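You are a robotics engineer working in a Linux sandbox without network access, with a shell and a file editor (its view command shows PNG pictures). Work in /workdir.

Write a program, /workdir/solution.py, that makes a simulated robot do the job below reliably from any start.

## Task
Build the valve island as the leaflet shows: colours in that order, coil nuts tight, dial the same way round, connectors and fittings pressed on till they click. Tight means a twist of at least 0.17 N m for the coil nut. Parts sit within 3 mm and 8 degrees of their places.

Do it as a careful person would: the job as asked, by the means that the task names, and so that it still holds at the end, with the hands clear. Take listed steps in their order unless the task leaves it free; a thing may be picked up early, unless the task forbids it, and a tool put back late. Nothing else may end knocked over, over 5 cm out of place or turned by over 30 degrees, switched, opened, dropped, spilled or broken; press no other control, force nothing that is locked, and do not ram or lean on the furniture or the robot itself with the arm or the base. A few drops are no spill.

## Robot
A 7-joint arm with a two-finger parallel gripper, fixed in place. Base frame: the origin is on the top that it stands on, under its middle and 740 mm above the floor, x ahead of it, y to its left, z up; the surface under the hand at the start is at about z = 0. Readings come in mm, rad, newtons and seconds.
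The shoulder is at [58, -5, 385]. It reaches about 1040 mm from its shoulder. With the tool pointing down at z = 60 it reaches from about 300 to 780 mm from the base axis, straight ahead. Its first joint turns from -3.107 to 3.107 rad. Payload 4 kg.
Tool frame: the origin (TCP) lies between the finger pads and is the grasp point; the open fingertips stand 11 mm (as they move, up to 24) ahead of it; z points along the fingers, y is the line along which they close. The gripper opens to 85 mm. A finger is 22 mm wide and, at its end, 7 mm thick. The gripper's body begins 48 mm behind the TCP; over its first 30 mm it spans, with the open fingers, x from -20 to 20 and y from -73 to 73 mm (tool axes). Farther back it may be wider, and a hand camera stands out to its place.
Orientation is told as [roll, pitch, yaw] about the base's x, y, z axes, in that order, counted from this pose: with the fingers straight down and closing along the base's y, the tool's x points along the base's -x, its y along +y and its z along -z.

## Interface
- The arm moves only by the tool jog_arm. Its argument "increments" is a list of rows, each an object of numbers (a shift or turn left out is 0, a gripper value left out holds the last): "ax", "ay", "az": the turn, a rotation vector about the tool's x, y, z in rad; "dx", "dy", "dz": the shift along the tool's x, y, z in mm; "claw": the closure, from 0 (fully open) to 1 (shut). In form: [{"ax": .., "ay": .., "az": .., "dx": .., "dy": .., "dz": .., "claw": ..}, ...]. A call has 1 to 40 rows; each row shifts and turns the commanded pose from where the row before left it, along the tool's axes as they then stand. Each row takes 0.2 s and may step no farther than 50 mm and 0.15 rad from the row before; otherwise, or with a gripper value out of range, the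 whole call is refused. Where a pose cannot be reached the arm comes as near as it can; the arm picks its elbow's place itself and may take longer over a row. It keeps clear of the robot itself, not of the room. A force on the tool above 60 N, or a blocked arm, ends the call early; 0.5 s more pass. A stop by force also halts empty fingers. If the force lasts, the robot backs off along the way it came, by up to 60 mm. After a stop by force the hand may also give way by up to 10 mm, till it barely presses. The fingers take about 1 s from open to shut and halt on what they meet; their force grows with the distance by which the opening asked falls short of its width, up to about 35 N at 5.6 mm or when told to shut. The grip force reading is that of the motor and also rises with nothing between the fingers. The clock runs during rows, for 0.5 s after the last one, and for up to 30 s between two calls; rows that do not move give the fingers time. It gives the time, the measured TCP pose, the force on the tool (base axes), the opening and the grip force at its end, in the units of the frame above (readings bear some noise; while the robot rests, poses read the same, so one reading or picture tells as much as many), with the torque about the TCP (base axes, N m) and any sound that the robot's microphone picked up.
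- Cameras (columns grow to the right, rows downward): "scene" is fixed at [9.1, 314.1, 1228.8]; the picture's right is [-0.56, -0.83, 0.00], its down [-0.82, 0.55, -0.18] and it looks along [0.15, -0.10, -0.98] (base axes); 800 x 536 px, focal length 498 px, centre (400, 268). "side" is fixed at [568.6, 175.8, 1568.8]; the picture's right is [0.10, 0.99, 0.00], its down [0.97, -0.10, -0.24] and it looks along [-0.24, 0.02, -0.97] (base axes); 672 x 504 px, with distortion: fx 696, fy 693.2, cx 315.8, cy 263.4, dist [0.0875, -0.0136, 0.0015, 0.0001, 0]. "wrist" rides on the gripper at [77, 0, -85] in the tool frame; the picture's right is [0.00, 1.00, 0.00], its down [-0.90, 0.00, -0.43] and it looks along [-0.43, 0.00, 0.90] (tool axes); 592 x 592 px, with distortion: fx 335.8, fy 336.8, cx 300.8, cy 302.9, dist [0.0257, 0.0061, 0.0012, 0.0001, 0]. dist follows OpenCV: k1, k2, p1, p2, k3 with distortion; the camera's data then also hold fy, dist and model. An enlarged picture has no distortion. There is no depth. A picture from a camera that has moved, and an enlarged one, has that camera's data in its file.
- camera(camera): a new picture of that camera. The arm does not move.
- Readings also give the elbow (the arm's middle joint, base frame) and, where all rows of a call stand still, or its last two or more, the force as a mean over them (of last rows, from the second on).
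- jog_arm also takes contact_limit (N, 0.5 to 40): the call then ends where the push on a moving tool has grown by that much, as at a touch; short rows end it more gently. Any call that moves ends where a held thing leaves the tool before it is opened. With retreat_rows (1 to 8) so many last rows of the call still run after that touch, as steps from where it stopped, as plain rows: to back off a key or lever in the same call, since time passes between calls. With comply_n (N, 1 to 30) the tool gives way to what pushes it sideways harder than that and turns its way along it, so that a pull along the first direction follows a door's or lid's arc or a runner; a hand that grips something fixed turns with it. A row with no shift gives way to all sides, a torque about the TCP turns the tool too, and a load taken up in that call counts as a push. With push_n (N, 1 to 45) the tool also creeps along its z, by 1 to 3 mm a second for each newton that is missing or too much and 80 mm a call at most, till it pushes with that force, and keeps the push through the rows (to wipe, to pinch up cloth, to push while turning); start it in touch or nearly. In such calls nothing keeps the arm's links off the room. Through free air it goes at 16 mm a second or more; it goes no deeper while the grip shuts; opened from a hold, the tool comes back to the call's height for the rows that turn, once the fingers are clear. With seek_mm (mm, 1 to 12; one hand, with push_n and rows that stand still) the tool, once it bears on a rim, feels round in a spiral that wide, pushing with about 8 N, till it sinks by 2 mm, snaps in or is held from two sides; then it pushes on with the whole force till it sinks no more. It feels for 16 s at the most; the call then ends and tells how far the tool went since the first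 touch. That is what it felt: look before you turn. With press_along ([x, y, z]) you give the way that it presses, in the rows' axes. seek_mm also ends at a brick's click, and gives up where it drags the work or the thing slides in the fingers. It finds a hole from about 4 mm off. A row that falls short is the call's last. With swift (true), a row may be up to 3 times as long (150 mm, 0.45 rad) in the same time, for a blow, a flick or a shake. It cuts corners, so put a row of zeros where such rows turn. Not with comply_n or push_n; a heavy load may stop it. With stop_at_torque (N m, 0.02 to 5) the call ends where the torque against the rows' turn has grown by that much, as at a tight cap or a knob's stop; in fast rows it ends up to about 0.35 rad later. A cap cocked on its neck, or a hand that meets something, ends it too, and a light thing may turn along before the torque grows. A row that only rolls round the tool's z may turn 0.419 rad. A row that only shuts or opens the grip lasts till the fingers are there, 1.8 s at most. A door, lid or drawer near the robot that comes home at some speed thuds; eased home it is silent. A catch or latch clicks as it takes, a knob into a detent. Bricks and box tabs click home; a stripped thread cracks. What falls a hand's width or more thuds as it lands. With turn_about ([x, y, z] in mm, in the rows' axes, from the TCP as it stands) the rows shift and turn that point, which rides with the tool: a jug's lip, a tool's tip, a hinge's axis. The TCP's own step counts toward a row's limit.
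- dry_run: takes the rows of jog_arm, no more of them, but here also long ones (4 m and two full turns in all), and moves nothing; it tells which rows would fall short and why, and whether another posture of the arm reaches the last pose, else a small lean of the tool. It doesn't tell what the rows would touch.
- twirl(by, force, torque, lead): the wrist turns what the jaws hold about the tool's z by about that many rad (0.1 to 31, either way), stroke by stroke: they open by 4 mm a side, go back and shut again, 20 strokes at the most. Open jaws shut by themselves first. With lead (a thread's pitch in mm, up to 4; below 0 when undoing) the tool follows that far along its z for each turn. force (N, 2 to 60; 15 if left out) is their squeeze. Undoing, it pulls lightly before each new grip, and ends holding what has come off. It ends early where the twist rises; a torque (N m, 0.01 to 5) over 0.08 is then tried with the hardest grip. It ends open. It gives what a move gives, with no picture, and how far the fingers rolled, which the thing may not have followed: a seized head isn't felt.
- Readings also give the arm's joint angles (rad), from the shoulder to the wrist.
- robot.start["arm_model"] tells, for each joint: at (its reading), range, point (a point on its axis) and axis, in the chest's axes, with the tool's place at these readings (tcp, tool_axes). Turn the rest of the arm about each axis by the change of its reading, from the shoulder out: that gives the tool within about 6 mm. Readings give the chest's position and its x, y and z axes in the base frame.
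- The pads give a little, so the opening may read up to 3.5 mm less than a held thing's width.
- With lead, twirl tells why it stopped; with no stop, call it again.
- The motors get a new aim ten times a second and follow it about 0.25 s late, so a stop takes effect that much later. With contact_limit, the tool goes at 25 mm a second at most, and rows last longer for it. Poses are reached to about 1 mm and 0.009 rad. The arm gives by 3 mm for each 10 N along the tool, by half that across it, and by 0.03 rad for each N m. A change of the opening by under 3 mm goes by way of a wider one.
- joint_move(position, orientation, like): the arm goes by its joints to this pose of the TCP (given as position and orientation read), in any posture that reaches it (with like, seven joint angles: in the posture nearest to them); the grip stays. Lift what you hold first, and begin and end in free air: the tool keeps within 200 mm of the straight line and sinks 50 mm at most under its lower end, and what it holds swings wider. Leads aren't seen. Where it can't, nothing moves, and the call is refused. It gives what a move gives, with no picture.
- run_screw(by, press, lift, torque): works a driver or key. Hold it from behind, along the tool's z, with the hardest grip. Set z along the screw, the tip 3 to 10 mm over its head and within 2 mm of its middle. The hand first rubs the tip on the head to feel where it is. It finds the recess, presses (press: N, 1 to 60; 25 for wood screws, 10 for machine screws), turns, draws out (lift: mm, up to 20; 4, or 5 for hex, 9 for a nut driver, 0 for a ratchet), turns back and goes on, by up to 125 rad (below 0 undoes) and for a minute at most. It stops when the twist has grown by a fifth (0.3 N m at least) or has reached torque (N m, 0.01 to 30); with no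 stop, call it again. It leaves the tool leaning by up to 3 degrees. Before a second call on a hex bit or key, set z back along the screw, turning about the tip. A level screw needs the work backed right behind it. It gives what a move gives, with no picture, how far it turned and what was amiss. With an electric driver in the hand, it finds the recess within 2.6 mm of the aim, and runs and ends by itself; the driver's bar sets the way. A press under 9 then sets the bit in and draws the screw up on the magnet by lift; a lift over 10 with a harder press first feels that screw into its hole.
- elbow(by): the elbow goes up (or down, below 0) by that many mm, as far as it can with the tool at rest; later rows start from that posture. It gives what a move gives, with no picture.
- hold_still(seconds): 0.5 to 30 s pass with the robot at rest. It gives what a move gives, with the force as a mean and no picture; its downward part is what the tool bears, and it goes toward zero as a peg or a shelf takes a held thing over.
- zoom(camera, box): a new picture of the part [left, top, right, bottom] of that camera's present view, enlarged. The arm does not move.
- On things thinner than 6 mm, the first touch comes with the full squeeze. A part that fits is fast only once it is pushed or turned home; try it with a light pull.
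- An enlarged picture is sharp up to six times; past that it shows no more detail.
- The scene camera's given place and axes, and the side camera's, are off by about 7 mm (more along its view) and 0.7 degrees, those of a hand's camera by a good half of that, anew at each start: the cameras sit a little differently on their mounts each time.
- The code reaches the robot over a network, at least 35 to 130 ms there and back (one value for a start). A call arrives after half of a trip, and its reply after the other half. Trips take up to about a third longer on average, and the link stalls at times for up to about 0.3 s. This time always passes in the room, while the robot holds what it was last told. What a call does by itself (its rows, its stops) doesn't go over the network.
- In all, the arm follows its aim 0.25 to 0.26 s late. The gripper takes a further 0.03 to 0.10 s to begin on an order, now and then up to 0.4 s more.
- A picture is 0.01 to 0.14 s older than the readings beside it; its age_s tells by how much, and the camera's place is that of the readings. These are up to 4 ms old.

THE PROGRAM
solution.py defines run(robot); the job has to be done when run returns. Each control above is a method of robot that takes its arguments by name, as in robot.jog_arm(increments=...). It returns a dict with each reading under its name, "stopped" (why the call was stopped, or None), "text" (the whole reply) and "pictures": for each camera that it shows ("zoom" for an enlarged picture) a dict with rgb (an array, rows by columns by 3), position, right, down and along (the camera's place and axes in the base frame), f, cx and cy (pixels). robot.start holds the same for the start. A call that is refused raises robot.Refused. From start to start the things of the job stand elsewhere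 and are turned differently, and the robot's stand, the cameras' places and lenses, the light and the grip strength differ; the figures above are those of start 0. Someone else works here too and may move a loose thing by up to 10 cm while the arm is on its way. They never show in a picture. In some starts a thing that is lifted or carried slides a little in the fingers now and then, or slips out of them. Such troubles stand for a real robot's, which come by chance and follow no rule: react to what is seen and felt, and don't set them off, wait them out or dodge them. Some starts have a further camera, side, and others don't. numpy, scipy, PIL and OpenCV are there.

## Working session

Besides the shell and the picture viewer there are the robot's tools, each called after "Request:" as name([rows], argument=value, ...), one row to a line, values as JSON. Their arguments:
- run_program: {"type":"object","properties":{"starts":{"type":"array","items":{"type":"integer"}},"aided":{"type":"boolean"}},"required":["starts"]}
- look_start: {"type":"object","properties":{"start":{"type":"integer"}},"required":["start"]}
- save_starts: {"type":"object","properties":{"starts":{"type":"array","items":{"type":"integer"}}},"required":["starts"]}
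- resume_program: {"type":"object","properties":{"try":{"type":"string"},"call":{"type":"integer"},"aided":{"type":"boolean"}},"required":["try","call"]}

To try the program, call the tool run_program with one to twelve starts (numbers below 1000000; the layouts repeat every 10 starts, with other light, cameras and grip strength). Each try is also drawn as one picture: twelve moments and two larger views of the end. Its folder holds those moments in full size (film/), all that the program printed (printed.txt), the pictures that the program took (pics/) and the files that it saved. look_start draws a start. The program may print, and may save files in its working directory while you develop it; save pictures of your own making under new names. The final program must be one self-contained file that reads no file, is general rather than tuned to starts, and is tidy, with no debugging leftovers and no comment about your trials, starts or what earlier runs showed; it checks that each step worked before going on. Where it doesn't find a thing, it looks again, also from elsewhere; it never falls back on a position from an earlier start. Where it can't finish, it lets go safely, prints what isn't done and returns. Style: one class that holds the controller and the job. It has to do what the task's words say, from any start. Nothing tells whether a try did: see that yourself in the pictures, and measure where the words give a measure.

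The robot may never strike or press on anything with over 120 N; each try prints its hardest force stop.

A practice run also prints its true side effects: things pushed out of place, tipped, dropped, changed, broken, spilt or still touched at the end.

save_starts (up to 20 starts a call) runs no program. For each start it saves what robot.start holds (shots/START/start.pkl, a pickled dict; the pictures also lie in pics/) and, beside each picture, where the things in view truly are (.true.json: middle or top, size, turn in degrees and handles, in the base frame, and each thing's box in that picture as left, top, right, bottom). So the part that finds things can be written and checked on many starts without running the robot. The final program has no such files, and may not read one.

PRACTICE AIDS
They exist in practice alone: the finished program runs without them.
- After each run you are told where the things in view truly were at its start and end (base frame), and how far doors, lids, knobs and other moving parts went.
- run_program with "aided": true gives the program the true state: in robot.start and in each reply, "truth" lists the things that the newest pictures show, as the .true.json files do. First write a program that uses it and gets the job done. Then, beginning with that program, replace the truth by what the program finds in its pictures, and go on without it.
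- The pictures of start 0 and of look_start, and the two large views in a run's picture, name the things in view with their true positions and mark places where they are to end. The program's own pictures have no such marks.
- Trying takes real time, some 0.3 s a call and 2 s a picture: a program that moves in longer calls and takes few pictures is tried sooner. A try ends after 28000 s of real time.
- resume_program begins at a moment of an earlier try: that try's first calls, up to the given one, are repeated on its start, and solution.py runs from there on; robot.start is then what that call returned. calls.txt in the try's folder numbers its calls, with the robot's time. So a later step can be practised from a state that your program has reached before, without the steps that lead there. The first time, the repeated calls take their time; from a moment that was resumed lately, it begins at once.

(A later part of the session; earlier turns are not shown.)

Request:
run_program(starts=[41,43,44,45,46,47,48,49], aided=true)

```text
start 41: the program ran to its end; ended at 863 s after 439 calls; force stops 0; side effects: none; picture: runs/023_start41/film.png
truly, at the start (base frame, mm): valve body middle [373.0, 597.0, 12.0], turned 51.0 degrees; solenoid coil middle [477.0, 467.0, 15.0], turned 96.0 degrees; valve body middle [271.0, 647.0, 12.0], turned -174.0 degrees; solenoid coil middle [250.0, 409.0, 15.0], turned -45.0 degrees; valve body middle [133.0, 429.0, 12.0], turned -152.0 degrees; solenoid coil middle [317.0, 323.0, 15.0], turned 85.0 degrees; valve body middle [413.0, 178.0, 12.0], turned 111.0 degrees; solenoid coil middle [369.0, 438.0, 15.0], turned 76.0 degrees; coil nut middle [168.0, -311.0, 7.0], turned -113.0 degrees; coil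 connector middle [463.0, -438.0, 13.0], turned -63.0 degrees; coil nut middle [447.0, -222.0, 7.0], turned 135.0 degrees; coil connector middle [448.0, 3.0, 13.0], turned -91.0 degrees; coil nut middle [260.0, -196.0, 7.0], turned 133.0 degrees; coil connector middle [385.0, -266.0, 13.0], turned 114.0 degrees; coil nut middle [376.0, -324.0, 7.0], turned -31.0 degrees; coil connector middle [147.0, -501.0, 13.0], turned -95.0 degrees
truly, at the end (base frame, mm): valve body middle [288.0, 210.0, 50.0], turned -90.0 degrees; solenoid coil middle [477.0, 467.0, 15.0], turned 96.0 degrees; valve body middle [271.0, 647.0, 12.0], turned -174.0 degrees; solenoid coil middle [250.0, 409.0, 15.0], turned -45.0 degrees; valve body middle [133.0, 429.0, 12.0], turned -152.0 degrees; solenoid coil middle [288.0, 210.0, 77.0], turned -90.0 degrees; valve body middle [413.0, 178.0, 12.0], turned 111.0 degrees; solenoid coil middle [369.0, 438.0, 15.0], turned 76.0 degrees; coil nut middle [168.0, -311.0, 7.0], turned -113.0 degrees; coil connector middle [463.0, -438.0, 13.0], turned -63.0 degrees; coil nut middle [447.0, -222.0, 7.0], turned 135.0 degrees; coil connector middle [364.0, 160.0, 11.0], turned -165.0 degrees; coil nut middle [302.0, 210.0, 99.0], turned 68.0 degrees; coil connector middle [266.0, 210.0, 90.0], turned -90.0 degrees; coil nut middle [376.0, -324.0, 7.0], turned -31.0 degrees; coil connector middle [147.0, -501.0, 13.0], turned -95.0 degrees

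start 43: the program ran to its end; ended at 587 s after 358 calls; force stops 0; side effects: none; picture: runs/023_start43/film.png
truly, at the start (base frame, mm): valve body middle [199.0, 392.0, 12.0], turned 133.0 degrees; solenoid coil middle [247.0, 291.0, 15.0], turned -74.0 degrees; valve body middle [386.0, 63.0, 12.0], turned -42.0 degrees; solenoid coil middle [192.0, 71.0, 15.0], turned -175.0 degrees; valve body middle [133.0, 248.0, 12.0], turned 173.0 degrees; solenoid coil middle [406.0, -101.0, 15.0], turned 147.0 degrees; valve body middle [343.0, 189.0, 12.0], turned 43.0 degrees; solenoid coil middle [458.0, 361.0, 15.0], turned 20.0 degrees; coil nut middle [421.0, -223.0, 7.0], turned -54.0 degrees; coil connector middle [395.0, -313.0, 13.0], turned 6.0 degrees; coil nut middle [163.0, -497.0, 7.0], turned 102.0 degrees; coil connector middle [384.0, -559.0, 13.0], turned 138.0 degrees; coil nut middle [160.0, -290.0, 7.0], turned -49.0 degrees; coil connector middle [333.0, -383.0, 13.0], turned -111.0 degrees; coil nut middle [470.0, -392.0, 7.0], turned 23.0 degrees; coil connector middle [323.0, -638.0, 13.0], turned 3.0 degrees
truly, at the end (base frame, mm): valve body middle [377.0, 532.0, 12.0], turned 169.0 degrees; solenoid coil middle [247.0, 291.0, 15.0], turned -74.0 degrees; valve body middle [386.0, 63.0, 12.0], turned -42.0 degrees; solenoid coil middle [192.0, 71.0, 15.0], turned -175.0 degrees; valve body middle [133.0, 248.0, 12.0], turned 173.0 degrees; solenoid coil middle [406.0, -101.0, 15.0], turned 147.0 degrees; valve body middle [343.0, 189.0, 12.0], turned 43.0 degrees; solenoid coil middle [458.0, 361.0, 15.0], turned 20.0 degrees; coil nut middle [421.0, -223.0, 7.0], turned -54.0 degrees; coil connector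 middle [395.0, -313.0, 13.0], turned 6.0 degrees; coil nut middle [163.0, -497.0, 7.0], turned 102.0 degrees; coil connector middle [384.0, -559.0, 13.0], turned 138.0 degrees; coil nut middle [160.0, -290.0, 7.0], turned -49.0 degrees; coil connector middle [333.0, -383.0, 13.0], turned -111.0 degrees; coil nut middle [470.0, -392.0, 7.0], turned 23.0 degrees; coil connector middle [323.0, -638.0, 13.0], turned 3.0 degrees
blue body: the hand cannot get at it
blue body: the hand cannot get at it
blue body: the hand cannot get at it
blue body: the hand cannot get at it
blue body: the hand cannot get at it
blue body: the hand cannot get at it
blue body: the hand cannot get at it
blue body: the hand cannot get at it
blue body: the hand cannot get at it
blue body: the hand cannot get at it

start 44: the program ran to its end; ended at 751 s after 398 calls; force stops 0; side effects: none; picture: runs/023_start44/film.png
truly, at the start (base frame, mm): valve body middle [241.0, 381.0, 12.0], turned 27.0 degrees; solenoid coil middle [158.0, 293.0, 15.0], turned 79.0 degrees; valve body middle [410.0, 257.0, 12.0], turned -167.0 degrees; solenoid coil middle [145.0, 473.0, 15.0], turned 73.0 degrees; valve body middle [281.0, 530.0, 12.0], turned 16.0 degrees; solenoid coil middle [396.0, 421.0, 15.0], turned -159.0 degrees; valve body middle [505.0, 519.0, 12.0], turned -171.0 degrees; solenoid coil middle [335.0, 334.0, 15.0], turned 125.0 degrees; coil nut middle [390.0, -33.0, 7.0], turned 97.0 degrees; coil connector middle [573.0, -219.0, 13.0], turned -54.0 degrees; coil nut middle [383.0, -116.0, 7.0], turned 163.0 degrees; coil connector middle [388.0, 42.0, 13.0], turned 75.0 degrees; coil nut middle [173.0, -309.0, 7.0], turned -89.0 degrees; coil connector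 middle [559.0, -371.0, 13.0], turned 129.0 degrees; coil nut middle [262.0, -377.0, 7.0], turned 36.0 degrees; coil connector middle [381.0, -193.0, 13.0], turned -61.0 degrees
truly, at the end (base frame, mm): valve body middle [287.0, 210.0, 50.0], turned 90.0 degrees; solenoid coil middle [158.0, 293.0, 15.0], turned 79.0 degrees; valve body middle [410.0, 257.0, 12.0], turned -167.0 degrees; solenoid coil middle [145.0, 473.0, 15.0], turned 73.0 degrees; valve body middle [281.0, 530.0, 12.0], turned 16.0 degrees; solenoid coil middle [396.0, 421.0, 15.0], turned -159.0 degrees; valve body middle [505.0, 519.0, 12.0], turned -171.0 degrees; solenoid coil middle [287.0, 210.0, 77.0], turned -90.0 degrees; coil nut middle [302.0, 210.0, 99.0], turned -87.0 degrees; coil connector middle [573.0, -219.0, 13.0], turned -54.0 degrees; coil nut middle [383.0, -116.0, 7.0], turned 163.0 degrees; coil connector middle [560.0, -348.0, 15.0], turned -126.0 degrees; coil nut middle [173.0, -309.0, 7.0], turned -89.0 degrees; coil connector middle [564.0, -379.0, 13.0], turned 117.0 degrees; coil nut middle [262.0, -377.0, 7.0], turned 36.0 degrees; coil connector middle [265.0, 210.0, 89.0], turned -90.0 degrees
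nut: it slipped out of the fingers

start 45: the program ran to its end; ended at 1600 s after 854 calls; force stops 0; side effects: none; picture: runs/023_start45/film.png
truly, at the start (base frame, mm): valve body middle [111.0, 525.0, 12.0], turned -78.0 degrees; solenoid coil middle [246.0, 516.0, 15.0], turned 9.0 degrees; valve body middle [373.0, 409.0, 12.0], turned -42.0 degrees; solenoid coil middle [482.0, 501.0, 15.0], turned -155.0 degrees; valve body middle [443.0, 257.0, 12.0], turned 31.0 degrees; solenoid coil middle [370.0, 75.0, 15.0], turned -175.0 degrees; valve body middle [14.0, 363.0, 12.0], turned -31.0 degrees; solenoid coil middle [247.0, 383.0, 15.0], turned 119.0 degrees; coil nut middle [325.0, -459.0, 7.0], turned -172.0 degrees; coil connector middle [254.0, -219.0, 13.0], turned -6.0 degrees; coil nut middle [209.0, -127.0, 7.0], turned 149.0 degrees; coil connector middle [503.0, -484.0, 13.0], turned -65.0 degrees; coil nut middle [388.0, -392.0, 7.0], turned 132.0 degrees; coil connector middle [159.0, -431.0, 13.0], turned 176.0 degrees; coil nut middle [307.0, -235.0, 7.0], turned -35.0 degrees; coil connector middle [363.0, -256.0, 13.0], turned -24.0 degrees
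truly, at the end (base frame, mm): valve body middle [111.0, 525.0, 12.0], turned -78.0 degrees; solenoid coil middle [246.0, 516.0, 15.0], turned 9.0 degrees; valve body middle [373.0, 409.0, 12.0], turned -42.0 degrees; solenoid coil middle [482.0, 501.0, 15.0], turned -155.0 degrees; valve body middle [443.0, 257.0, 12.0], turned 31.0 degrees; solenoid coil middle [370.0, 75.0, 15.0], turned -175.0 degrees; valve body middle [14.0, 363.0, 12.0], turned -31.0 degrees; solenoid coil middle [247.0, 383.0, 15.0], turned 119.0 degrees; coil nut middle [325.0, -459.0, 7.0], turned -172.0 degrees; coil connector middle [254.0, -219.0, 13.0], turned -6.0 degrees; coil nut middle [209.0, -127.0, 7.0], turned 149.0 degrees; coil connector middle [503.0, -484.0, 13.0], turned -65.0 degrees; coil nut middle [388.0, -392.0, 7.0], turned 132.0 degrees; coil connector middle [154.0, -432.0, 13.0], turned -177.0 degrees; coil nut middle [307.0, -235.0, 7.0], turned -35.0 degrees; coil connector middle [363.0, -256.0, 13.0], turned -24.0 degrees
gauge: the hand cannot get at it
gauge: the hand cannot get at it
gauge: the hand cannot get at it
gauge: the hand cannot get at it
gauge: the hand cannot get at it
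gauge: the hand cannot get at it
gauge: the hand cannot get at it
gauge: the hand cannot get at it
gauge: the hand cannot get at it
gauge: the hand cannot get at it

start 46: the program ran to its end; ended at 1368 s after 683 calls; force stops 0; side effects: none; picture: runs/023_start46/film.png
truly, at the start (base frame, mm): valve body middle [155.0, 518.0, 12.0], turned 129.0 degrees; solenoid coil middle [406.0, -20.0, 15.0], turned 84.0 degrees; valve body middle [407.0, 92.0, 12.0], turned 61.0 degrees; solenoid coil middle [91.0, 242.0, 15.0], turned -50.0 degrees; valve body middle [308.0, 442.0, 12.0], turned 64.0 degrees; solenoid coil middle [198.0, 370.0, 15.0], turned 116.0 degrees; valve body middle [609.0, 272.0, 12.0], turned 83.0 degrees; solenoid coil middle [321.0, 235.0, 15.0], turned 156.0 degrees; coil nut middle [363.0, -359.0, 7.0], turned 140.0 degrees; coil connector middle [415.0, -358.0, 13.0], turned 48.0 degrees; coil nut middle [153.0, -183.0, 7.0], turned 18.0 degrees; coil connector middle [514.0, -409.0, 13.0], turned -101.0 degrees; coil nut middle [273.0, -453.0, 7.0], turned 111.0 degrees; coil connector middle [111.0, -326.0, 13.0], turned -68.0 degrees; coil nut middle [120.0, -390.0, 7.0], turned 85.0 degrees; coil connector middle [409.0, -482.0, 13.0], turned -124.0 degrees
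truly, at the end (base frame, mm): valve body middle [287.0, 109.0, 50.0], turned -90.0 degrees; solenoid coil middle [406.0, -20.0, 15.0], turned 84.0 degrees; valve body middle [407.0, 92.0, 12.0], turned 61.0 degrees; solenoid coil middle [91.0, 242.0, 15.0], turned -50.0 degrees; valve body middle [308.0, 442.0, 12.0], turned 64.0 degrees; solenoid coil middle [198.0, 370.0, 15.0], turned 116.0 degrees; valve body middle [609.0, 272.0, 12.0], turned 83.0 degrees; solenoid coil middle [287.0, 110.0, 77.0], turned -90.0 degrees; coil nut middle [363.0, -359.0, 7.0], turned 140.0 degrees; coil connector middle [415.0, -358.0, 13.0], turned 48.0 degrees; coil nut middle [302.0, 110.0, 99.0], turned 129.0 degrees; coil connector middle [514.0, -409.0, 13.0], turned -101.0 degrees; coil nut middle [273.0, -453.0, 7.0], turned 111.0 degrees; coil connector middle [265.0, 110.0, 90.0], turned -90.0 degrees; coil nut middle [120.0, -390.0, 7.0], turned 85.0 degrees; coil connector middle [409.0, -482.0, 13.0], turned -124.0 degrees

start 47: the program ran to its end; ended at 1671 s after 861 calls; force stops 0; side effects: none; picture: runs/023_start47/film.png
truly, at the start (base frame, mm): valve body middle [162.0, 608.0, 12.0], turned -40.0 degrees; solenoid coil middle [185.0, 409.0, 15.0], turned 160.0 degrees; valve body middle [159.0, 249.0, 12.0], turned 24.0 degrees; solenoid coil middle [290.0, 680.0, 15.0], turned -114.0 degrees; valve body middle [403.0, 611.0, 12.0], turned -95.0 degrees; solenoid coil middle [455.0, 536.0, 15.0], turned 6.0 degrees; valve body middle [322.0, 496.0, 12.0], turned -61.0 degrees; solenoid coil middle [428.0, 345.0, 15.0], turned 174.0 degrees; coil nut middle [258.0, -221.0, 7.0], turned -125.0 degrees; coil connector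 middle [416.0, 270.0, 13.0], turned -79.0 degrees; coil nut middle [278.0, -103.0, 7.0], turned -59.0 degrees; coil connector middle [505.0, -252.0, 13.0], turned -35.0 degrees; coil nut middle [567.0, -105.0, 7.0], turned 120.0 degrees; coil connector middle [286.0, -166.0, 13.0], turned -115.0 degrees; coil nut middle [347.0, -225.0, 7.0], turned 31.0 degrees; coil connector middle [456.0, -134.0, 13.0], turned -157.0 degrees
truly, at the end (base frame, mm): valve body middle [162.0, 608.0, 12.0], turned -40.0 degrees; solenoid coil middle [185.0, 409.0, 15.0], turned 160.0 degrees; valve body middle [159.0, 249.0, 12.0], turned 24.0 degrees; solenoid coil middle [290.0, 680.0, 15.0], turned -114.0 degrees; valve body middle [403.0, 611.0, 12.0], turned -95.0 degrees; solenoid coil middle [455.0, 536.0, 15.0], turned 6.0 degrees; valve body middle [322.0, 496.0, 12.0], turned -61.0 degrees; solenoid coil middle [428.0, 345.0, 15.0], turned 174.0 degrees; coil nut middle [258.0, -221.0, 7.0], turned -125.0 degrees; coil connector middle [415.0, 272.0, 13.0], turned -73.0 degrees; coil nut middle [278.0, -103.0, 7.0], turned -59.0 degrees; coil connector middle [505.0, -252.0, 13.0], turned -35.0 degrees; coil nut middle [567.0, -105.0, 7.0], turned 120.0 degrees; coil connector middle [286.0, -166.0, 13.0], turned -115.0 degrees; coil nut middle [347.0, -225.0, 7.0], turned 31.0 degrees; coil connector middle [456.0, -134.0, 13.0], turned -157.0 degrees

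start 48: the program ran to its end; ended at 1123 s after 562 calls; force stops 0; side effects: none; picture: runs/023_start48/film.png
truly, at the start (base frame, mm): valve body middle [533.0, 447.0, 12.0], turned -149.0 degrees; solenoid coil middle [428.0, 115.0, 15.0], turned -41.0 degrees; valve body middle [441.0, 368.0, 12.0], turned 60.0 degrees; solenoid coil middle [184.0, 300.0, 15.0], turned 132.0 degrees; valve body middle [157.0, 395.0, 12.0], turned -52.0 degrees; solenoid coil middle [331.0, 503.0, 15.0], turned -7.0 degrees; valve body middle [299.0, 399.0, 12.0], turned 153.0 degrees; solenoid coil middle [361.0, 651.0, 15.0], turned -120.0 degrees; coil nut middle [122.0, -268.0, 7.0], turned 59.0 degrees; coil connector middle [373.0, -252.0, 13.0], turned -126.0 degrees; coil nut middle [397.0, -162.0, 7.0], turned -177.0 degrees; coil connector middle [393.0, -90.0, 13.0], turned 155.0 degrees; coil nut middle [452.0, -377.0, 7.0], turned -173.0 degrees; coil connector middle [293.0, -254.0, 13.0], turned -143.0 degrees; coil nut middle [466.0, -292.0, 7.0], turned -116.0 degrees; coil connector middle [43.0, -171.0, 13.0], turned 125.0 degrees
truly, at the end (base frame, mm): valve body middle [287.0, 210.0, 50.0], turned 90.0 degrees; solenoid coil middle [428.0, 115.0, 15.0], turned -41.0 degrees; valve body middle [441.0, 368.0, 12.0], turned 60.0 degrees; solenoid coil middle [287.0, 210.0, 77.0], turned -90.0 degrees; valve body middle [157.0, 395.0, 12.0], turned -52.0 degrees; solenoid coil middle [331.0, 503.0, 15.0], turned -7.0 degrees; valve body middle [299.0, 399.0, 12.0], turned 153.0 degrees; solenoid coil middle [361.0, 651.0, 15.0], turned -120.0 degrees; coil nut middle [122.0, -268.0, 7.0], turned 59.0 degrees; coil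 connector middle [373.0, -252.0, 13.0], turned -126.0 degrees; coil nut middle [302.0, 210.0, 99.0], turned -137.0 degrees; coil connector middle [265.0, 210.0, 89.0], turned -89.0 degrees; coil nut middle [452.0, -377.0, 7.0], turned -173.0 degrees; coil connector middle [293.0, -254.0, 13.0], turned -143.0 degrees; coil nut middle [466.0, -292.0, 7.0], turned -116.0 degrees; coil connector middle [43.0, -171.0, 13.0], turned 125.0 degrees
coil: it slipped out of the fingers

start 49: the program ran to its end; ended at 1196 s after 642 calls; force stops 0; side effects: none; picture: runs/023_start49/film.png
truly, at the start (base frame, mm): valve body middle [346.0, 618.0, 12.0], turned 134.0 degrees; solenoid coil middle [462.0, 420.0, 15.0], turned -31.0 degrees; valve body middle [191.0, 603.0, 12.0], turned -13.0 degrees; solenoid coil middle [142.0, 379.0, 15.0], turned 120.0 degrees; valve body middle [262.0, 424.0, 12.0], turned 8.0 degrees; solenoid coil middle [320.0, 429.0, 15.0], turned -5.0 degrees; valve body middle [542.0, 514.0, 12.0], turned 60.0 degrees; solenoid coil middle [314.0, 527.0, 15.0], turned -29.0 degrees; coil nut middle [63.0, -276.0, 7.0], turned 16.0 degrees; coil connector middle [179.0, 148.0, 13.0], turned -128.0 degrees; coil nut middle [402.0, 211.0, 7.0], turned 124.0 degrees; coil connector middle [141.0, -70.0, 13.0], turned 22.0 degrees; coil nut middle [424.0, -118.0, 7.0], turned -134.0 degrees; coil connector middle [310.0, -277.0, 13.0], turned -102.0 degrees; coil nut middle [321.0, -87.0, 7.0], turned -91.0 degrees; coil connector middle [383.0, 9.0, 13.0], turned -9.0 degrees
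truly, at the end (base frame, mm): valve body middle [346.0, 618.0, 12.0], turned 134.0 degrees; solenoid coil middle [462.0, 420.0, 15.0], turned -31.0 degrees; valve body middle [191.0, 603.0, 12.0], turned -13.0 degrees; solenoid coil middle [142.0, 379.0, 15.0], turned 120.0 degrees; valve body middle [262.0, 424.0, 12.0], turned 8.0 degrees; solenoid coil middle [320.0, 429.0, 15.0], turned -5.0 degrees; valve body middle [542.0, 514.0, 12.0], turned 60.0 degrees; solenoid coil middle [314.0, 527.0, 15.0], turned -29.0 degrees; coil nut middle [63.0, -276.0, 7.0], turned 16.0 degrees; coil connector middle [179.0, 148.0, 13.0], turned -128.0 degrees; coil nut middle [402.0, 211.0, 7.0], turned 124.0 degrees; coil connector middle [141.0, -70.0, 13.0], turned 22.0 degrees; coil nut middle [424.0, -118.0, 7.0], turned -134.0 degrees; coil connector middle [310.0, -277.0, 13.0], turned -102.0 degrees; coil nut middle [321.0, -87.0, 7.0], turned -91.0 degrees; coil connector middle [383.0, 9.0, 13.0], turned -9.0 degrees
gauge: it is no longer where it was seen
gauge: it is no longer where it was seen
gauge: it is no longer where it was seen
```

```bash
cd /workdir; for s in 41 43 44 45; do echo "#### $s"; grep -E "^(TT|=====|PRINT|located|lying|move|      truth|Traceback|strokes|seated|walls|real|leaflet)" runs/023_start$s/log.txt | sed -E "s/ +/ /g; s/, None//g; s/array//g; s/np.float64//g; s/'//g" | cut -c1-170 | awk '!(seen[$0]++>1)' | head -${N:-62}; done
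```

```text
#### 41
leaflet [494.23 53.59 0. 0. 0. 2.36] (blue, red, green, yellow) [(silencer, 0.0), (silencer, 0.0), (cap, 0.0), (gauge, (-0.0))]
walls [([-296., 0.]), ([ 0., -816.]), ([916., 0.]), ([ 0., 944.])]
===== (body, blue) 156.4
located (body, blue) [361.4 606.52 0. 0. 0. 140.47] 0.86 0.8
TT dropped (body, blue) [456.77 318.59 108.6 ] [((body, blue), (0.7), ([439.52, 286.93]))]
located (body, blue) [445.6 301.3 0. 0. 0. 66.84] 0.88 0.7
lying [445.69 301.25 0. 0. 0. 66.86] 0.0 0.86
 truth {name: valve body, centre: [440.0, 287.0, 12.0], size: [30.0, 68.0, 24.0], yaw: -23.0, tilt: 0}
TT (body, blue) tilt 0.0 [439.71 287.27]
TT result (body, blue) True
located (body, blue) [445.67 301.21 0. 0. 0. 66.89] 0.88 0.7
lying [445.57 301.21 0. 0. 0. 66.89] 0.0 0.82
seated [ 0.01 -0.06 -0.64 0. 0. 0.15] 0.76
===== (coil) 254.2
located (coil) [302.13 324.42 0. 0. 0. 175.04] 0.77 0.3
TT dropped (coil) [405.8 341.64 108.9 ] [((coil), (0.4), ([423.09, 263.87])), ((nut), (6.1), ([382.57, 175.11]))]
located (coil) [427.09 281.45 0. 0. 0. 75.31] 0.4 0.3
lying [412.39 285.75 13.8 75.74 58.09 58.09] 1.57 0.69
 truth {name: solenoid coil, centre: [423.0, 267.0, 14.0], size: [28.0, 64.0, 30.0], yaw: -152.0, tilt: 90}
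TT (coil) tilt 1.57 [422.93 267.34]
move [425.84 277.99 30.35 -0. -0. 74.97] lean 0.0 width 30 to tilt 1.57
located (coil) [ 431.95 335. 0. -0. -0. -137.39] 0.33 0.2
lying [ 442.38 324.96 13.8 41.84 -100.78 -100.78] 1.57 0.72
 truth {name: solenoid coil, centre: [442.0, 346.0, 14.0], size: [28.0, 64.0, 30.0], yaw: 36.0, tilt: 90}
TT (coil) tilt 1.57 [442.42 346.17]
move [436.52 351.99 23.79 -52.42 21.66 126.54] lean 0.79 width 64 to tilt 0.0
located (coil) [443.02 308.68 0. 0. 0. 44.53] 0.74 0.2
lying [442.95 308.63 0. 0. 0. 44.91] 0.0 0.81
 truth {name: solenoid coil, centre: [432.0, 298.0, 15.0], size: [28.0, 64.0, 30.0], yaw: -45.0, tilt: 0}
TT (coil) tilt 0.0 [432.29 298.01]
TT result (coil) True
located (coil) [443.07 308.5 0. 0. 0. 44.46] 0.72 0.2
lying [442.87 308.58 0. 0. 0. 44.81] 0.0 0.78
seated [ 0.01 0.09 -0.18 0. 0. 0.07] 0.8
===== (nut) 476.7
located (nut) [ 260.43 -196.29 0. 0. 0. 0. ] 0.81 1.1
TT dropped (nut) [ 283.85 -281.14 101.4 ] [((nut), (1.1), ([ 236.86, -217.97]))]
located (nut) [ 237.85 -218.53 0. 0. 0. -0.01] 0.79 1.1
lying [ 237.8 -218.47 0. 0. 0. -0.01] 0.0 0.8
 truth {name: coil nut, centre: [238.0, -218.0, 7.0], size: [24.0, 24.0, 14.0], yaw: 41.0, tilt: 0}
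TT (nut) tilt 0.0 [ 237.8 -218.47]
TT result (nut) True
located (nut) [ 237.68 -218.58 0. 0. 0. -0.01] 0.79 1.1
lying [ 237.73 -218.25 0. 0. 0. -0.01] 0.0 0.79
strokes 15
seated [ 0. -0.02 0.74 0. 0. -0. ] 0.74
===== (connector) 770.3
located (connector) [451.85 2.7 0. 0. 0. -1.28] 0.81 0.4
TT dropped (connector) [416.13 71.51 106.1 ] []
located (connector) [ 381.26 -267.24 0. -0. -0. -156.79] 0.74 0.2
lying [ 381.13 -267.26 0. -0. -0. -156.6 ] 0.0 0.76
seated [-0. -0.01 0.75 0. 0. 0.77] 0.89
real seconds 768 cpu 66
#### 43
leaflet [ 476.54 -128.12 0. 0. 0. -0.65] (blue, red, green, yellow) [(silencer, 0.0), (silencer, 0.0), (cap, 0.0), (gauge, (-0.0))]
walls [([ 0., 748.]), ([-300., 0.]), ([ 0., -1008.]), ([912., 0.])]
===== (body, blue) 152.4
located (body, blue) [ 187.69 381.05 0. -0. -0. -136.73] 0.91 0.8
TT dropped (body, blue) [280.7 406.43 108.4 ] [((body, blue), (1.2), ([375.31, 517.61])), ((body, yellow), (11.2), ([327.66, 209.23]))]
located (body, blue) [379.27 544.42 0. 0. 0. 78.83] 0.54 1.2
lying [379.36 544.4 0. 0. 0. 78.57] 0.0 0.57
 truth {name: valve body, centre: [377.0, 532.0, 12.0], size: [30.0, 68.0, 24.0], yaw: 169.0, tilt: 0}
TT (body, blue) tilt 0.0 [376.35 529.51]
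TT result (body, blue) True
located (body, blue) [378.58 540.7 0. 0. 0. 78.65] 0.44 1.2
lying [379.73 544.61 0.63 -0.5 -1.15 78.61] 0.02 0.6
PRINT blue body: the hand cannot get at it
located (body, blue) [ 372.16 508.66 0. -0. -0. -101.44] 0.43 1.1
lying [379.68 544.42 -0.41 -0.92 -0.3 78.67] 0.02 0.6
PRINT blue body: the hand cannot get at it
located (body, blue) [379.39 544.28 0. 0. 0. 78.66] 0.53 1.2
lying [379.46 544.43 0. 0. 0. 78.46] 0.0 0.57
located (body, blue) [378.74 541.12 0. 0. 0. 78.71] 0.44 1.2
lying [379.75 544.73 0.19 -0.39 -1.03 78.66] 0.02 0.6
located (body, blue) [ 371.96 508.6 0. -0. -0. -101.37] 0.44 1.2
lying [379.47 544.37 -0.7 -0.85 -0.18 78.64] 0.01 0.59
located (body, blue) [378.87 540.77 0. 0. 0. 78.58] 0.45 1.2
lying [379.84 544.34 0.42 -0.41 -1.15 78.58] 0.02 0.58
located (body, blue) [ 371.93 508.34 0. -0. -0. -101.4 ] 0.44 1.2
lying [378.48 540.63 0. 0. 0. 78.65] 0.0 0.45
located (body, blue) [ 372.58 510.26 0. -0. -0. -101.34] 0.5 0.7
lying [ 372.6 510.12 0. -0. -0. -101.32] 0.0 0.48
located (body, blue) [378.48 540.67 0. 0. 0. 78.98] 0.38 1.1
lying [379.41 544.4 0.72 -0.21 -0.61 78.79] 0.01 0.56
located (body, blue) [379.41 544.44 0. 0. 0. 78.75] 0.54 1.2
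lying [379.41 544.4 0. 0. 0. 78.49] 0.0 0.58
located (body, blue) [ 372.61 509.27 0. -0. -0. -101.46] 0.45 1.2
lying [379.9 544.39 -0.13 -0.75 -0.38 78.65] 0.01 0.61
located (body, blue) [378.9 540.9 0. 0. 0. 78.58] 0.45 1.2
lying [379.39 543.76 0. 0. 0. 78.66] 0.0 0.49
located (body, blue) [ 372.62 510.01 0. -0. -0. -101.33] 0.5 0.7
lying [378.75 540.64 0. 0. 0. 78.68] 0.0 0.47
located (body, blue) [378.4 540.75 0. 0. 0. 79.1 ] 0.38 1.2
lying [379.21 544.7 -0.47 0.14 0.1 78.73] 0.0 0.59
TT MOUNT FAILED (body, blue) the hand cannot get at it
real seconds 523 cpu 83
#### 44
leaflet [461.96 109.8 0. 0. 0. -1.06] (blue, red, green, yellow) None
leaflet [461.59 113.11 0. 0. 0. -1.02] (blue, red, green, yellow) [(silencer, 0.0), (silencer, 0.0), (cap, 0.0), (gauge, (0.0))]
walls [([-300., 0.]), ([ 0., -808.]), ([916., 0.]), ([ 0., 944.])]
===== (body, blue) 166.5
located (body, blue) [234.51 394.42 0. 0. 0. 117.26] 0.86 0.6
TT dropped (body, blue) [ 425.39 -292.13 108.2 ] [((body, blue), (0.6), ([ 412.82, -370.06]))]
located (body, blue) [ 407.78 -382.12 0. -0. -0. -113.11] 0.86 0.9
lying [ 407.79 -382.23 0. -0. -0. -113.09] 0.0 0.89
 truth {name: valve body, centre: [414.0, -368.0, 12.0], size: [30.0, 68.0, 24.0], yaw: -23.0, tilt: 180}
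TT (body, blue) tilt 0.0 [ 413.75 -368.25]
TT result (body, blue) True
located (body, blue) [ 407.74 -382.14 0. -0. -0. -113.06] 0.87 0.9
lying [ 407.64 -382.11 0. -0. -0. -113.04] 0.0 0.89
seated [ 0.01 -0.06 -1.15 0. 0. 0.92] 0.66
===== (coil) 268.4
located (coil) [ 322.43 325.22 0. -0. -0. -144.76] 0.67 0.3
TT TROUBLE (coil) it is no longer where it was seen
located (coil) [ 396.7 332.85 0. -0. -0. -144.55] 0.67 0.3
seated [ 0.01 -0.02 0.49 0. 0. 0.2 ] 0.86
===== (nut) 334.6
located (nut) [389.81 -32.77 0. 0. 0. 0. ] 0.8 0.8
TT dropped (nut) [ 427.77 -308.95 101.2 ] [((nut), (0.5), ([ 459.58, -375.24]))]
located (nut) [ 460.76 -375.66 0. 0. 0. 0.01] 0.73 1.0
lying [ 461.15 -375.93 0. 0. 0. 0. ] 0.0 0.71
 truth {name: coil nut, centre: [461.0, -376.0, 7.0], size: [24.0, 24.0, 14.0], yaw: 5.0, tilt: 180}
TT (nut) tilt 0.0 [ 461.15 -375.93]
TT result (nut) True
located (nut) [ 461.24 -375.76 0. 0. 0. 0. ] 0.73 1.0
lying [ 461.13 -375.84 0. 0. 0. 0. ] 0.0 0.71
PRINT nut: it slipped out of the fingers
located (nut) [ 520.63 -324.52 0. 0. 0. -0. ] 0.73 0.8
lying [ 520.61 -324.29 0. 0. 0. -0. ] 0.0 0.77
strokes 15
seated [ 0. -0.01 -0.98 0. 0. -0. ] 0.75
===== (connector) 646.5
located (connector) [384.01 43.46 0. 0. 0. 164.75] 0.78 0.5
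TT dropped (connector) [ 398.35 -343.57 105.5 ] []
located (connector) [ 384.4 -190.85 0. 0. 0. 29.03] 0.78 0.3
lying [ 384.02 -190.99 0. 0. 0. 28.57] 0.0 0.73
seated [-0. -0.05 -1.08 0. 0. -0.13] 0.83
real seconds 665 cpu 40
#### 45
leaflet [488.41 -41.3 0. 0. 0. 2.27] (blue, red, green, yellow) [(silencer, 0.0), (silencer, 0.0), (cap, 0.0), (gauge, (-0.0))]
walls [([-296., 0.]), ([ 0., -856.]), ([916., 0.]), ([ 0., 896.])]
===== (silencer) 155.1
located (silencer) [399.14 -93.9 0. 0. 0. 0. ] 0.76 1.8
TT dropped (silencer) [418.37 -36.05 106.3 ] [((silencer), (1.6), ([386.16, -96.68]))]
located (silencer) [383.37 -94.65 0. 0. 0. 0.01] 0.4 1.8
lying [ 398.36 -109.25 9.83 -105.46 42.47 98.45] 1.64 0.75
TT (silencer) tilt 1.64 [386.75 -98.07]
move [ 389.44 -100.68 29.06 0.7 1.61 -43.91] lean 0.03 width 19 to tilt 1.66
located (silencer) [402.45 -14.79 0. 0. 0. -0.01] 0.43 1.9
lying [402.89 -35.3 9.29 -70.99 70.55 68.61] 1.6 0.74
TT (silencer) tilt 1.6 [402.78 -19.16]
move [402.71 -7.46 26.82 -36.83 36.61 84.81] lean 0.82 width 19 to tilt 0.0
located (silencer) [413.03 -72.08 0. 0. 0. 0. ] 0.8 1.8
lying [412.7 -72.25 0. 0. 0. 0. ] 0.0 0.84
TT (silencer) tilt 0.0 [412.7 -72.25]
TT result (silencer) True
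located (silencer) [413.12 -71.99 0. 0. 0. 0. ] 0.76 1.7
lying [412.69 -72.27 0. 0. 0. 0. ] 0.0 0.85
TT dropped (silencer) [420.09 -0.87 106.6 ] []
located (silencer) [ 392.82 -136.39 0. 0. 0. -0. ] 0.81 1.7
lying [ 392.57 -136.32 0. 0. 0. -0. ] 0.0 0.85
seated [-0.02 -0.03 0.77 0. 0. 0. ] 0.86
===== (cap) 442.9
located (cap) [ 573.07 -310.97 0. 0. 0. 0. ] 0.97 1.4
TT TROUBLE (cap) it slipped out of the fingers
located (cap) [ 578.27 -276.65 0. 0. 0. -0.07] 0.67 1.6
lying [ 577.51 -276.25 23.6 -0. 180. 0. ] 3.14 0.86
move [ 572.75 -294.03 29.01 29.36 -38.26 70.88] lean 0.79 width 21.5 to tilt 1.5
TT TROUBLE (cap) it is no longer where it was seen
located (cap) [ 489.24 -280.74 0. 0. 0. 0.01] 0.67 1.8
lying [ 488.26 -280.73 23.6 -0. 180. 0. ] 3.14 0.84
move [ 472.32 -289.93 29.01 11.78 -43.95 28.43] lean 0.79 width 21.5 to tilt 1.5
located (cap) [ 454.24 -341.93 0. 0. 0. 0.02] 0.51 1.2
lying [ 446.85 -334.61 9.88 32.57 81.43 -34.96] 1.5 0.72
move [ 464.51 -351.42 30.8 35.16 -14.06 132.63] lean 0.52 width 21.5 to tilt 0.0
located (cap) [ 426.64 -309.16 0. 0. 0. -0. ] 0.97 1.4
lying [ 426.86 -309.2 0. 0. 0. -0. ] 0.0 0.85
seated [-0.02 -0.04 0.67 0. 0. 0. ] 0.79
===== (gauge) 666.4
located (gauge) [ 245.81 -333.34 0. -0. -0. -99.35] 0.95 0.1
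TT dropped (gauge) [ 190.16 -334.93 110.8 ] []
located (gauge) [ 498.45 -480.34 0. 0. 0. 64.12] 0.25 2.7
lying [ 499.14 -483.34 29.4 -90.1 155.83 0. ] 3.14 0.23
located (gauge) [ 148.29 -434.69 0. 0. 0. -70.68] 0.23 2.7
lying [ 173.2 -433.48 18.9 124.48 5.93 -124.48] 1.57 0.24
located (gauge) [ 250.4 -220.38 0. 0. 0. 171.55] 0.24 2.4
lying [ 234.95 -212.77 18.9 5.53 89.88 -5.53] 1.57 0.28
located (gauge) [ 356.77 -255.8 0. 0. 0. 111.65] 0.27 2.7
lying [ 347.55 -244.88 18.9 19.52 88.45 -19.52] 1.57 0.24
located (gauge) [ 248.18 -216.51 0. -0. -0. -93.99] 0.21 2.4
lying [ 249.91 -232.77 18.9 -69.39 69.21 69.39] 1.57 0.26
located (gauge) [ 358.36 -252.3 0. -0. -0. -114.4 ] 0.24 2.7
lying [ 348. -246.44 18.9 26.78 87.08 -26.78] 1.57 0.25
located (gauge) [ 500.55 -481.02 0. 0. 0. 109.5 ] 0.18 2.6
lying [ 511.42 -500.23 18.9 -86.89 55.91 86.89] 1.57 0.44
located (gauge) [ 149.72 -434.35 0. 0. 0. -81.37] 0.21 2.5
lying [ 149.28 -435.68 29.4 -142.75 109.64 0. ] 3.14 0.24
located (gauge) [ 246.68 379.94 0. -0. -0. -176.3 ] 0.34 3.8
lying [245. 377.02 29.4 89.75 156.03 -0. ] 3.14 0.36
located (gauge) [ 247.39 -216.9 0. 0. 0. 81.06] 0.27 2.4
lying [ 271.35 -223.87 18.9 -123.62 7.65 123.62] 1.57 0.31
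```

```bash
cd /workdir; for s in 45 46 47 48 49; do echo "#### $s"; grep -E "^(TT|PRINT|      truth|Traceback|strokes|real)" runs/023_start$s/log.txt | sed -E "s/ +/ /g; s/, None//g; s/array//g; s/np.float64//g; s/'//g; s/name: //; s/size: \[[^]]*\], //" | cut -c1-150 | awk '!(seen[$0]++>0)' | tail -n +$([ $s = 45 ] && echo 9 || echo 1); done; grep -h crack runs/023_*/log.txt | head -3 | cut -c1-200
```

```text
#### 45
TT dropped (gauge) [ 190.16 -334.93 110.8 ] []
TT TROUBLE (gauge) the hand cannot get at it
PRINT gauge: the hand cannot get at it
TT MOUNT FAILED (gauge) the hand cannot get at it
real seconds 1369 cpu 265
#### 46
TT dropped (body, blue) [457.78 319.49 109.1 ] [((body, blue), (0.8), ([460.82, 395.19]))]
 truth {valve body, centre: [460.0, 396.0, 12.0], yaw: -154.0, tilt: 0}
TT (body, blue) tilt 0.0 [459.72 395.96]
TT result (body, blue) True
TT dropped (coil) [350.85 283.43 109.7 ] [((coil), (0.7), ([246.81, 323.63])), ((cap), (5.5), ([440.52, 79.32]))]
 truth {solenoid coil, centre: [243.0, 324.0, 14.0], yaw: 138.0, tilt: 90}
TT (coil) tilt 1.57 [242.99 323.5 ]
 truth {solenoid coil, centre: [354.0, 324.0, 14.0], yaw: 36.0, tilt: 90}
TT (coil) tilt 1.57 [353.27 324.08]
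TT flipping
 truth {solenoid coil, centre: [318.0, 301.0, 15.0], yaw: 16.0, tilt: 180}
TT (coil) tilt 3.14 [317.77 301.24]
 truth {solenoid coil, centre: [410.0, 290.0, 14.0], yaw: -36.0, tilt: 90}
TT (coil) tilt 1.57 [410.39 289.9 ]
 truth {solenoid coil, centre: [434.0, 262.0, 15.0], yaw: -165.0, tilt: 0}
TT (coil) tilt 0.0 [433.29 262.36]
TT result (coil) True
TT dropped (nut) [ 204.35 -373.04 102.5 ] [((nut), (1.0), ([ 164.33, -300.48])), ((gauge), (6.2), ([ 305.2 , -567.53]))]
 truth {coil nut, centre: [166.0, -301.0, 12.0], yaw: 33.0, tilt: 90}
TT (nut) tilt 1.57 [ 166.12 -300.13]
 truth {coil nut, centre: [191.0, -335.0, 7.0], yaw: 70.0, tilt: 180}
TT (nut) tilt 0.0 [ 190.69 -334.6 ]
TT result (nut) True
strokes 15
TT dropped (connector) [ 195.37 -338.15 105.9 ] [((connector), (0.5), ([ 45.28, -396.12]))]
 truth {coil connector, centre: [51.0, -395.0, 13.0], yaw: -2.0, tilt: 180}
TT (connector) tilt 3.14 [ 51. -394.34]
 truth {coil connector, centre: [195.0, -359.0, 11.0], yaw: -98.0, tilt: 90}
TT (connector) tilt 1.57 [ 195.41 -358.68]
 truth {coil connector, centre: [186.0, -465.0, 13.0], yaw: -135.0, tilt: 180}
TT (connector) tilt 3.14 [ 186.13 -465.09]
 truth {coil connector, centre: [192.0, -521.0, 11.0], yaw: -157.0, tilt: 90}
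TT (connector) tilt 1.57 [ 191.63 -521.03]
 truth {coil connector, centre: [196.0, -462.0, 13.0], yaw: 105.0, tilt: 0}
TT (connector) tilt 0.0 [ 195.86 -461.74]
TT result (connector) True
real seconds 1262 cpu 132
#### 47
TT dropped (silencer) [428.08 156.05 106.5 ] [((silencer), (1.4), ([479.7 , 352.35]))]
TT (silencer) tilt 1.65 [484.14 354.91]
TT (silencer) tilt 1.62 [399.32 206.61]
TT (silencer) tilt 0.0 [428.03 155.38]
TT result (silencer) True
TT dropped (silencer) [412.25 191.4 106.6 ] [((coil), (2.8), ([457.46, 510.27]))]
 truth {solenoid coil, centre: [455.0, 536.0, 15.0], yaw: 6.0, tilt: 0}
TT (silencer) NOT PROVEN [((coil), (5.1))]
TT result (silencer) False
TT dropped (cap) [ 425.11 -377.58 107.1 ] [((cap), (0.2), ([ 366.45, -352.79]))]
TT (cap) tilt 1.5 [ 367.57 -351.75]
TT flipping
TT (cap) tilt 3.14 [ 422.11 -373.05]
TT (cap) tilt 1.5 [ 392.6 -351.51]
TT (cap) tilt 0.0 [ 359.75 -376.64]
TT result (cap) True
TT dropped (cap) [ 396.18 -349.04 106.9 ] []
TT dropped (gauge) [419.62 -35.67 111.1 ] [((silencer), (4.9), ([405.39, -26.9 ]))]
TT (gauge) tilt 3.14 [407.03 -27.24]
TT TROUBLE (gauge) it is no longer where it was seen
TT dropped (gauge) [ 358.76 -376.92 111.1 ] [((silencer), (4.5), ([ 406.65, -415.95]))]
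TT (gauge) tilt 1.57 [ 406.86 -416.04]
TT (gauge) tilt 1.03 [ 399.65 -371.99]
TT (gauge) tilt 0.0 [ 357.87 -375.88]
TT result (gauge) True
real seconds 1418 cpu 181
#### 48
TT dropped (body, blue) [ 345.01 -417.85 109.1 ] [((body, blue), (0.5), ([ 327.02, -321.77]))]
 truth {valve body, centre: [328.0, -322.0, 12.0], yaw: 7.0, tilt: 180}
TT (body, blue) tilt 0.0 [ 328.14 -321.33]
TT result (body, blue) True
TT dropped (coil) [ 202.38 -457.76 109.2 ] [((coil), (0.6), ([ 174.61, -370.3 ]))]
 truth {solenoid coil, centre: [177.0, -373.0, 14.0], yaw: -19.0, tilt: 90}
TT (coil) tilt 1.57 [ 176.47 -373.16]
TT flipping
 truth {solenoid coil, centre: [158.0, -466.0, 15.0], yaw: 105.0, tilt: 180}
TT (coil) tilt 3.14 [ 157.87 -465.95]
 truth {solenoid coil, centre: [229.0, -501.0, 14.0], yaw: -81.0, tilt: 90}
TT (coil) tilt 1.57 [ 228.48 -500.58]
 truth {solenoid coil, centre: [218.0, -459.0, 15.0], yaw: 105.0, tilt: 0}
TT (coil) tilt 0.0 [ 217.9 -458.74]
TT result (coil) True
PRINT coil: it slipped out of the fingers
TT dropped (nut) [ 319.63 -404.09 102. ] [((nut), (1.1), ([ 212.55, -288.46]))]
 truth {coil nut, centre: [212.0, -285.0, 7.0], yaw: -179.0, tilt: 0}
TT (nut) tilt 0.0 [ 211.68 -284.54]
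TT result (nut) True
strokes 15
TT dropped (connector) [ 344.8 -437.74 106.4 ] [((connector), (1.1), ([ 242.62, -432.84]))]
 truth {coil connector, centre: [245.0, -433.0, 11.0], yaw: -120.0, tilt: 90}
TT (connector) tilt 1.57 [ 245.44 -433.14]
 truth {coil connector, centre: [248.0, -481.0, 13.0], yaw: -180.0, tilt: 0}
TT (connector) tilt 0.0 [ 248.12 -480.75]
TT result (connector) True
real seconds 1064 cpu 101
#### 49
TT dropped (silencer) [ 190.05 -334.78 106.7 ] [((silencer), (1.2), ([ 154.91, -245.64]))]
TT (silencer) tilt 1.63 [ 154.53 -245.84]
TT (silencer) tilt 1.62 [ 177.89 -318.63]
TT (silencer) tilt 0.0 [ 203.02 -371.74]
TT result (silencer) True
TT dropped (silencer) [ 190.19 -335.54 106.1 ] [((silencer), (1.1), ([ 155.35, -339.76]))]
TT (silencer) tilt 1.62 [ 154.44 -340.76]
TT (silencer) tilt 1.66 [ 167.17 -383.79]
TT (silencer) tilt 0.0 [ 202.88 -372.93]
TT dropped (cap) [ 387.71 -407.91 106.9 ] [((cap), (0.5), ([ 408.06, -378.31]))]
TT (cap) tilt 1.5 [ 409.52 -378.68]
TT (cap) tilt 0.0 [ 383.51 -407.84]
TT result (cap) True
TT dropped (cap) [ 323.81 -404.58 106.5 ] [((cap), (0.4), ([ 356.53, -342.01]))]
TT (cap) tilt 1.5 [ 358.03 -342.88]
TT (cap) tilt 0.0 [ 319.75 -403.87]
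TT dropped (gauge) [ 538.92 -202.71 111.1 ] [((coil), (3.9), ([ 444.02, -158.62]))]
TT (gauge) tilt 1.03 [ 446.58 -161.77]
TT (gauge) tilt 1.03 [ 536.17 -210.48]
TT TROUBLE (gauge) it is no longer where it was seen
PRINT gauge: it is no longer where it was seen
real seconds 1032 cpu 106
```

```bash
cd /workdir; for s in 47 49; do echo "#### $s"; awk '/===== \(.gauge/{p=1} p' runs/023_start$s/log.txt | grep -E "^(TT|PRINT|located|lying|move|confirm|in hand|seated)" | sed -E "s/ +/ /g; s/, None//g; s/array//g; s/np.float64//g; s/'//g" | cut -c1-130 | sed -n '4,34p'; done; ls runs/023_start49/*.pk | tail -32 | xargs -n1 basename | tr '\n' ' '; echo;  ls runs/023_start47/*.pk | tail -42 | xargs -n1 basename | tr '\n' ' '; echo; ls runs/023_start45/*.pk | tail -24 | xargs -n1 basename | tr '\n' ' '; grep -E "^(located|lying)" runs/023_start45/log.txt | tail -2
```

```text
#### 47
TT dropped (gauge) [419.62 -35.67 111.1 ] [((silencer), (4.9), ([405.39, -26.9 ]))]
located (gauge) [ 407.8 -27.49 0. -0. -0. -159.25] 0.49 4.4
lying [407.03 -27.24 29.4 155.88 90.01 -0. ] 3.14 0.82
TT (gauge) tilt 3.14 [407.03 -27.24]
move [400.37 -38.77 25.95 23.52 -40.73 56.78] lean 0.79 width 38 to tilt 1.57
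confirm [5.83 3.08 0. 0. 0. 0. ] 0.07
TT TROUBLE (gauge) it is no longer where it was seen
located (gauge) [ 502. -252.42 0. 0. 0. 141.37] 0.27 2.6
lying [ 522.8 -259.95 18.9 -107.25 33.88 107.25] 1.57 0.3
located (gauge) [ 451.95 -138.5 0. 0. 0. -76.3 ] 0.24 2.5
lying [ 440.13 -144.05 18.9 -16.75 88.86 16.75] 1.57 0.24
located (gauge) [ 286.38 -160.09 0. 0. 0. 23.08] 0.24 2.5
lying [ 297.1 -151.03 18.9 86.88 55.92 -86.88] 1.57 0.26
located (gauge) [ 426.17 269.56 0. -0. -0. -145.99] 0.33 3.1
lying [413.49 272.39 9.09 -11.32 58.26 20. ] 1.03 0.28
located (gauge) [ 286.3 -172.31 0. 0. 0. -57.67] 0.21 2.4
lying [ 270.95 -165.02 18.9 20.44 88.3 -20.44] 1.57 0.25
located (gauge) [ 452.28 -135.12 0. -0. -0. -126.85] 0.2 2.5
lying [ 452.81 -139.37 29.4 127.39 127.16 -0. ] 3.14 0.25
located (gauge) [ 500.05 -250.12 0. 0. 0. 111.02] 0.21 2.5
lying [ 492.03 -239.51 18.9 31.84 85.85 -31.84] 1.57 0.29
located (gauge) [ 427.76 269.51 0. -0. -0. -119.83] 0.27 3.7
lying [431.22 259.04 18.9 -83.59 58.76 83.59] 1.57 0.34
located (gauge) [427.48 344.46 0. 0. 0. -2.23] 0.33 3.7
lying [413.63 343.15 18.9 7.32 89.78 -7.32] 1.57 0.38
located (gauge) [182.13 403.89 0. 0. 0. 89.86] 0.33 3.7
lying [171.52 413.34 18.9 23.09 87.83 -23.09] 1.57 0.36
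located (gauge) [ 290.32 -163.37 0. 0. 0. -27.56] 0.21 2.3
lying [ 273.54 -157.96 18.9 18.73 88.58 -18.73] 1.57 0.34
located (gauge) [ 457.22 -131.77 0. 0. 0. 22.38] 0.2 2.2
lying [ 451.56 -120.77 18.9 47.82 80.49 -47.82] 1.57 0.22
#### 49
TT dropped (gauge) [ 538.92 -202.71 111.1 ] [((coil), (3.9), ([ 444.02, -158.62]))]
located (gauge) [ 443.47 -162.22 0. 0. 0. -25.47] 0.51 3.0
lying [ 459.11 -160.44 9.09 86.03 4.55 -152.01] 1.03 0.61
TT (gauge) tilt 1.03 [ 446.58 -161.77]
move [ 444.44 -170.99 36.58 27.03 20.71 -4.98] lean 0.59 width 38 to tilt 1.03
confirm [ 0.14 -0.08 0.23 0.15 -0. -0.09] 0.65
confirm [-0.2 -0.46 -0.33 -0.32 -0. 0.19] 0.67
in hand [ 0.27 0.53 -0.24 -0.05 -0.02 -0.01] 0.67 wide [ 0.57 0.35 -0.59 -0.17 -0.21 -0.05] 0.68 gap 37.7
located (gauge) [ 538.21 -212.29 0. 0. 0. 111.71] 0.49 2.9
lying [ 525.86 -203.23 9.09 18.07 57.09 -31.93] 1.03 0.65
TT (gauge) tilt 1.03 [ 536.17 -210.48]
move [ 544.94 -216.65 34.8 24.76 -7.84 143.07] lean 0.34 width 38 to tilt 0.0
confirm [ 0.16 0.08 0.27 -0.36 0. 0.21] 0.61
confirm [ 0.16 4.39 0.27 9.55 0. -5.73] 0.71
TT TROUBLE (gauge) it is no longer where it was seen
located (gauge) [ 538.39 -212.39 0. 0. 0. 112.57] 0.49 3.1
lying [ 525.88 -203.05 9.09 18.17 57.07 -32.11] 1.03 0.66
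move [ 544.91 -216.54 34.8 24.73 -7.88 142.87] lean 0.34 width 38 to tilt 0.0
confirm [ 0.21 -0.39 0.35 -0.57 -0. 0.34] 0.61
confirm [ 0.14 4.33 0.23 9.06 -0. -5.44] 0.71
TT TROUBLE (gauge) it is no longer where it was seen
located (gauge) [ 538.2 -212.2 0. 0. 0. 112.48] 0.49 3.1
lying [ 525.95 -203. 9.09 18.13 57.07 -32.03] 1.03 0.65
move [ 545. -216.46 34.8 24.74 -7.86 142.95] lean 0.34 width 38 to tilt 0.0
confirm [ 0.14 -0.22 0.23 -0.46 -0. 0.28] 0.62
confirm [ 0.34 -3.89 0.57 -8.33 0. 5. ] 0.69
PRINT gauge: it is no longer where it was seen
located (gauge) [ 538.15 -212.42 0. 0. 0. 113.19] 0.48 3.1
lying [ 525.69 -203.29 9.09 18.01 57.1 -31.83] 1.03 0.67
move [ 544.79 -216.67 34.8 24.78 -7.82 143.18] lean 0.34 width 38 to tilt 0.0
confirm [ 0.23 -0.08 0.38 -0.32 -0. 0.19] 0.62
0475c.pk 0483a.pk 0487e.pk 0494b.pk 0497b.pk 0504a.pk 0508e.pk 0515b.pk 0518b.pk 0525a.pk 0529e.pk 0536b.pk 0539b.pk 0546a.pk 0550e.pk 0557b.pk 0560b.pk 0567a.pk 0570e.pk 0577b.pk 0580b.pk 0586a.pk 0589e.pk 0596b.pk 0599b.pk 0607c.pk 0615a.pk 0618e.pk 0625b.pk 0628b.pk 0635c.pk 0642d.pk 
0618a.pk 0621e.pk 0625a.pk 0628e.pk 0664a.pk 0668e.pk 0675a.pk 0678e.pk 0682a.pk 0685e.pk 0690a.pk 0693e.pk 0701b.pk 0704b.pk 0712c.pk 0720a.pk 0724e.pk 0730b.pk 0733b.pk 0739c.pk 0750a.pk 0753e.pk 0757b.pk 0760b.pk 0772a.pk 0776e.pk 0782b.pk 0785b.pk 0790c.pk 0800a.pk 0803e.pk 0810b.pk 0813b.pk 0819c.pk 0828a.pk 0831e.pk 0835a.pk 0838e.pk 0844b.pk 0847b.pk 0854c.pk 0861d.pk 
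0718a.pk 0721e.pk 0725a.pk 0728e.pk 0732a.pk 0738e.pk 0746a.pk 0749e.pk 0788a.pk 0791e.pk 0795a.pk 0798e.pk 0802a.pk 0806e.pk 0811a.pk 0814e.pk 0821a.pk 0824e.pk 0828a.pk 0832e.pk 0838a.pk 0842e.pk 0851a.pk 0854e.pk located ('gauge', None) [ 115.87 -647.58    0.      0.      0.    -20.93] 0.28 4.3
lying [ 101.61 -647.92   18.9     8.31   89.72   -8.31] 1.57 0.6
```

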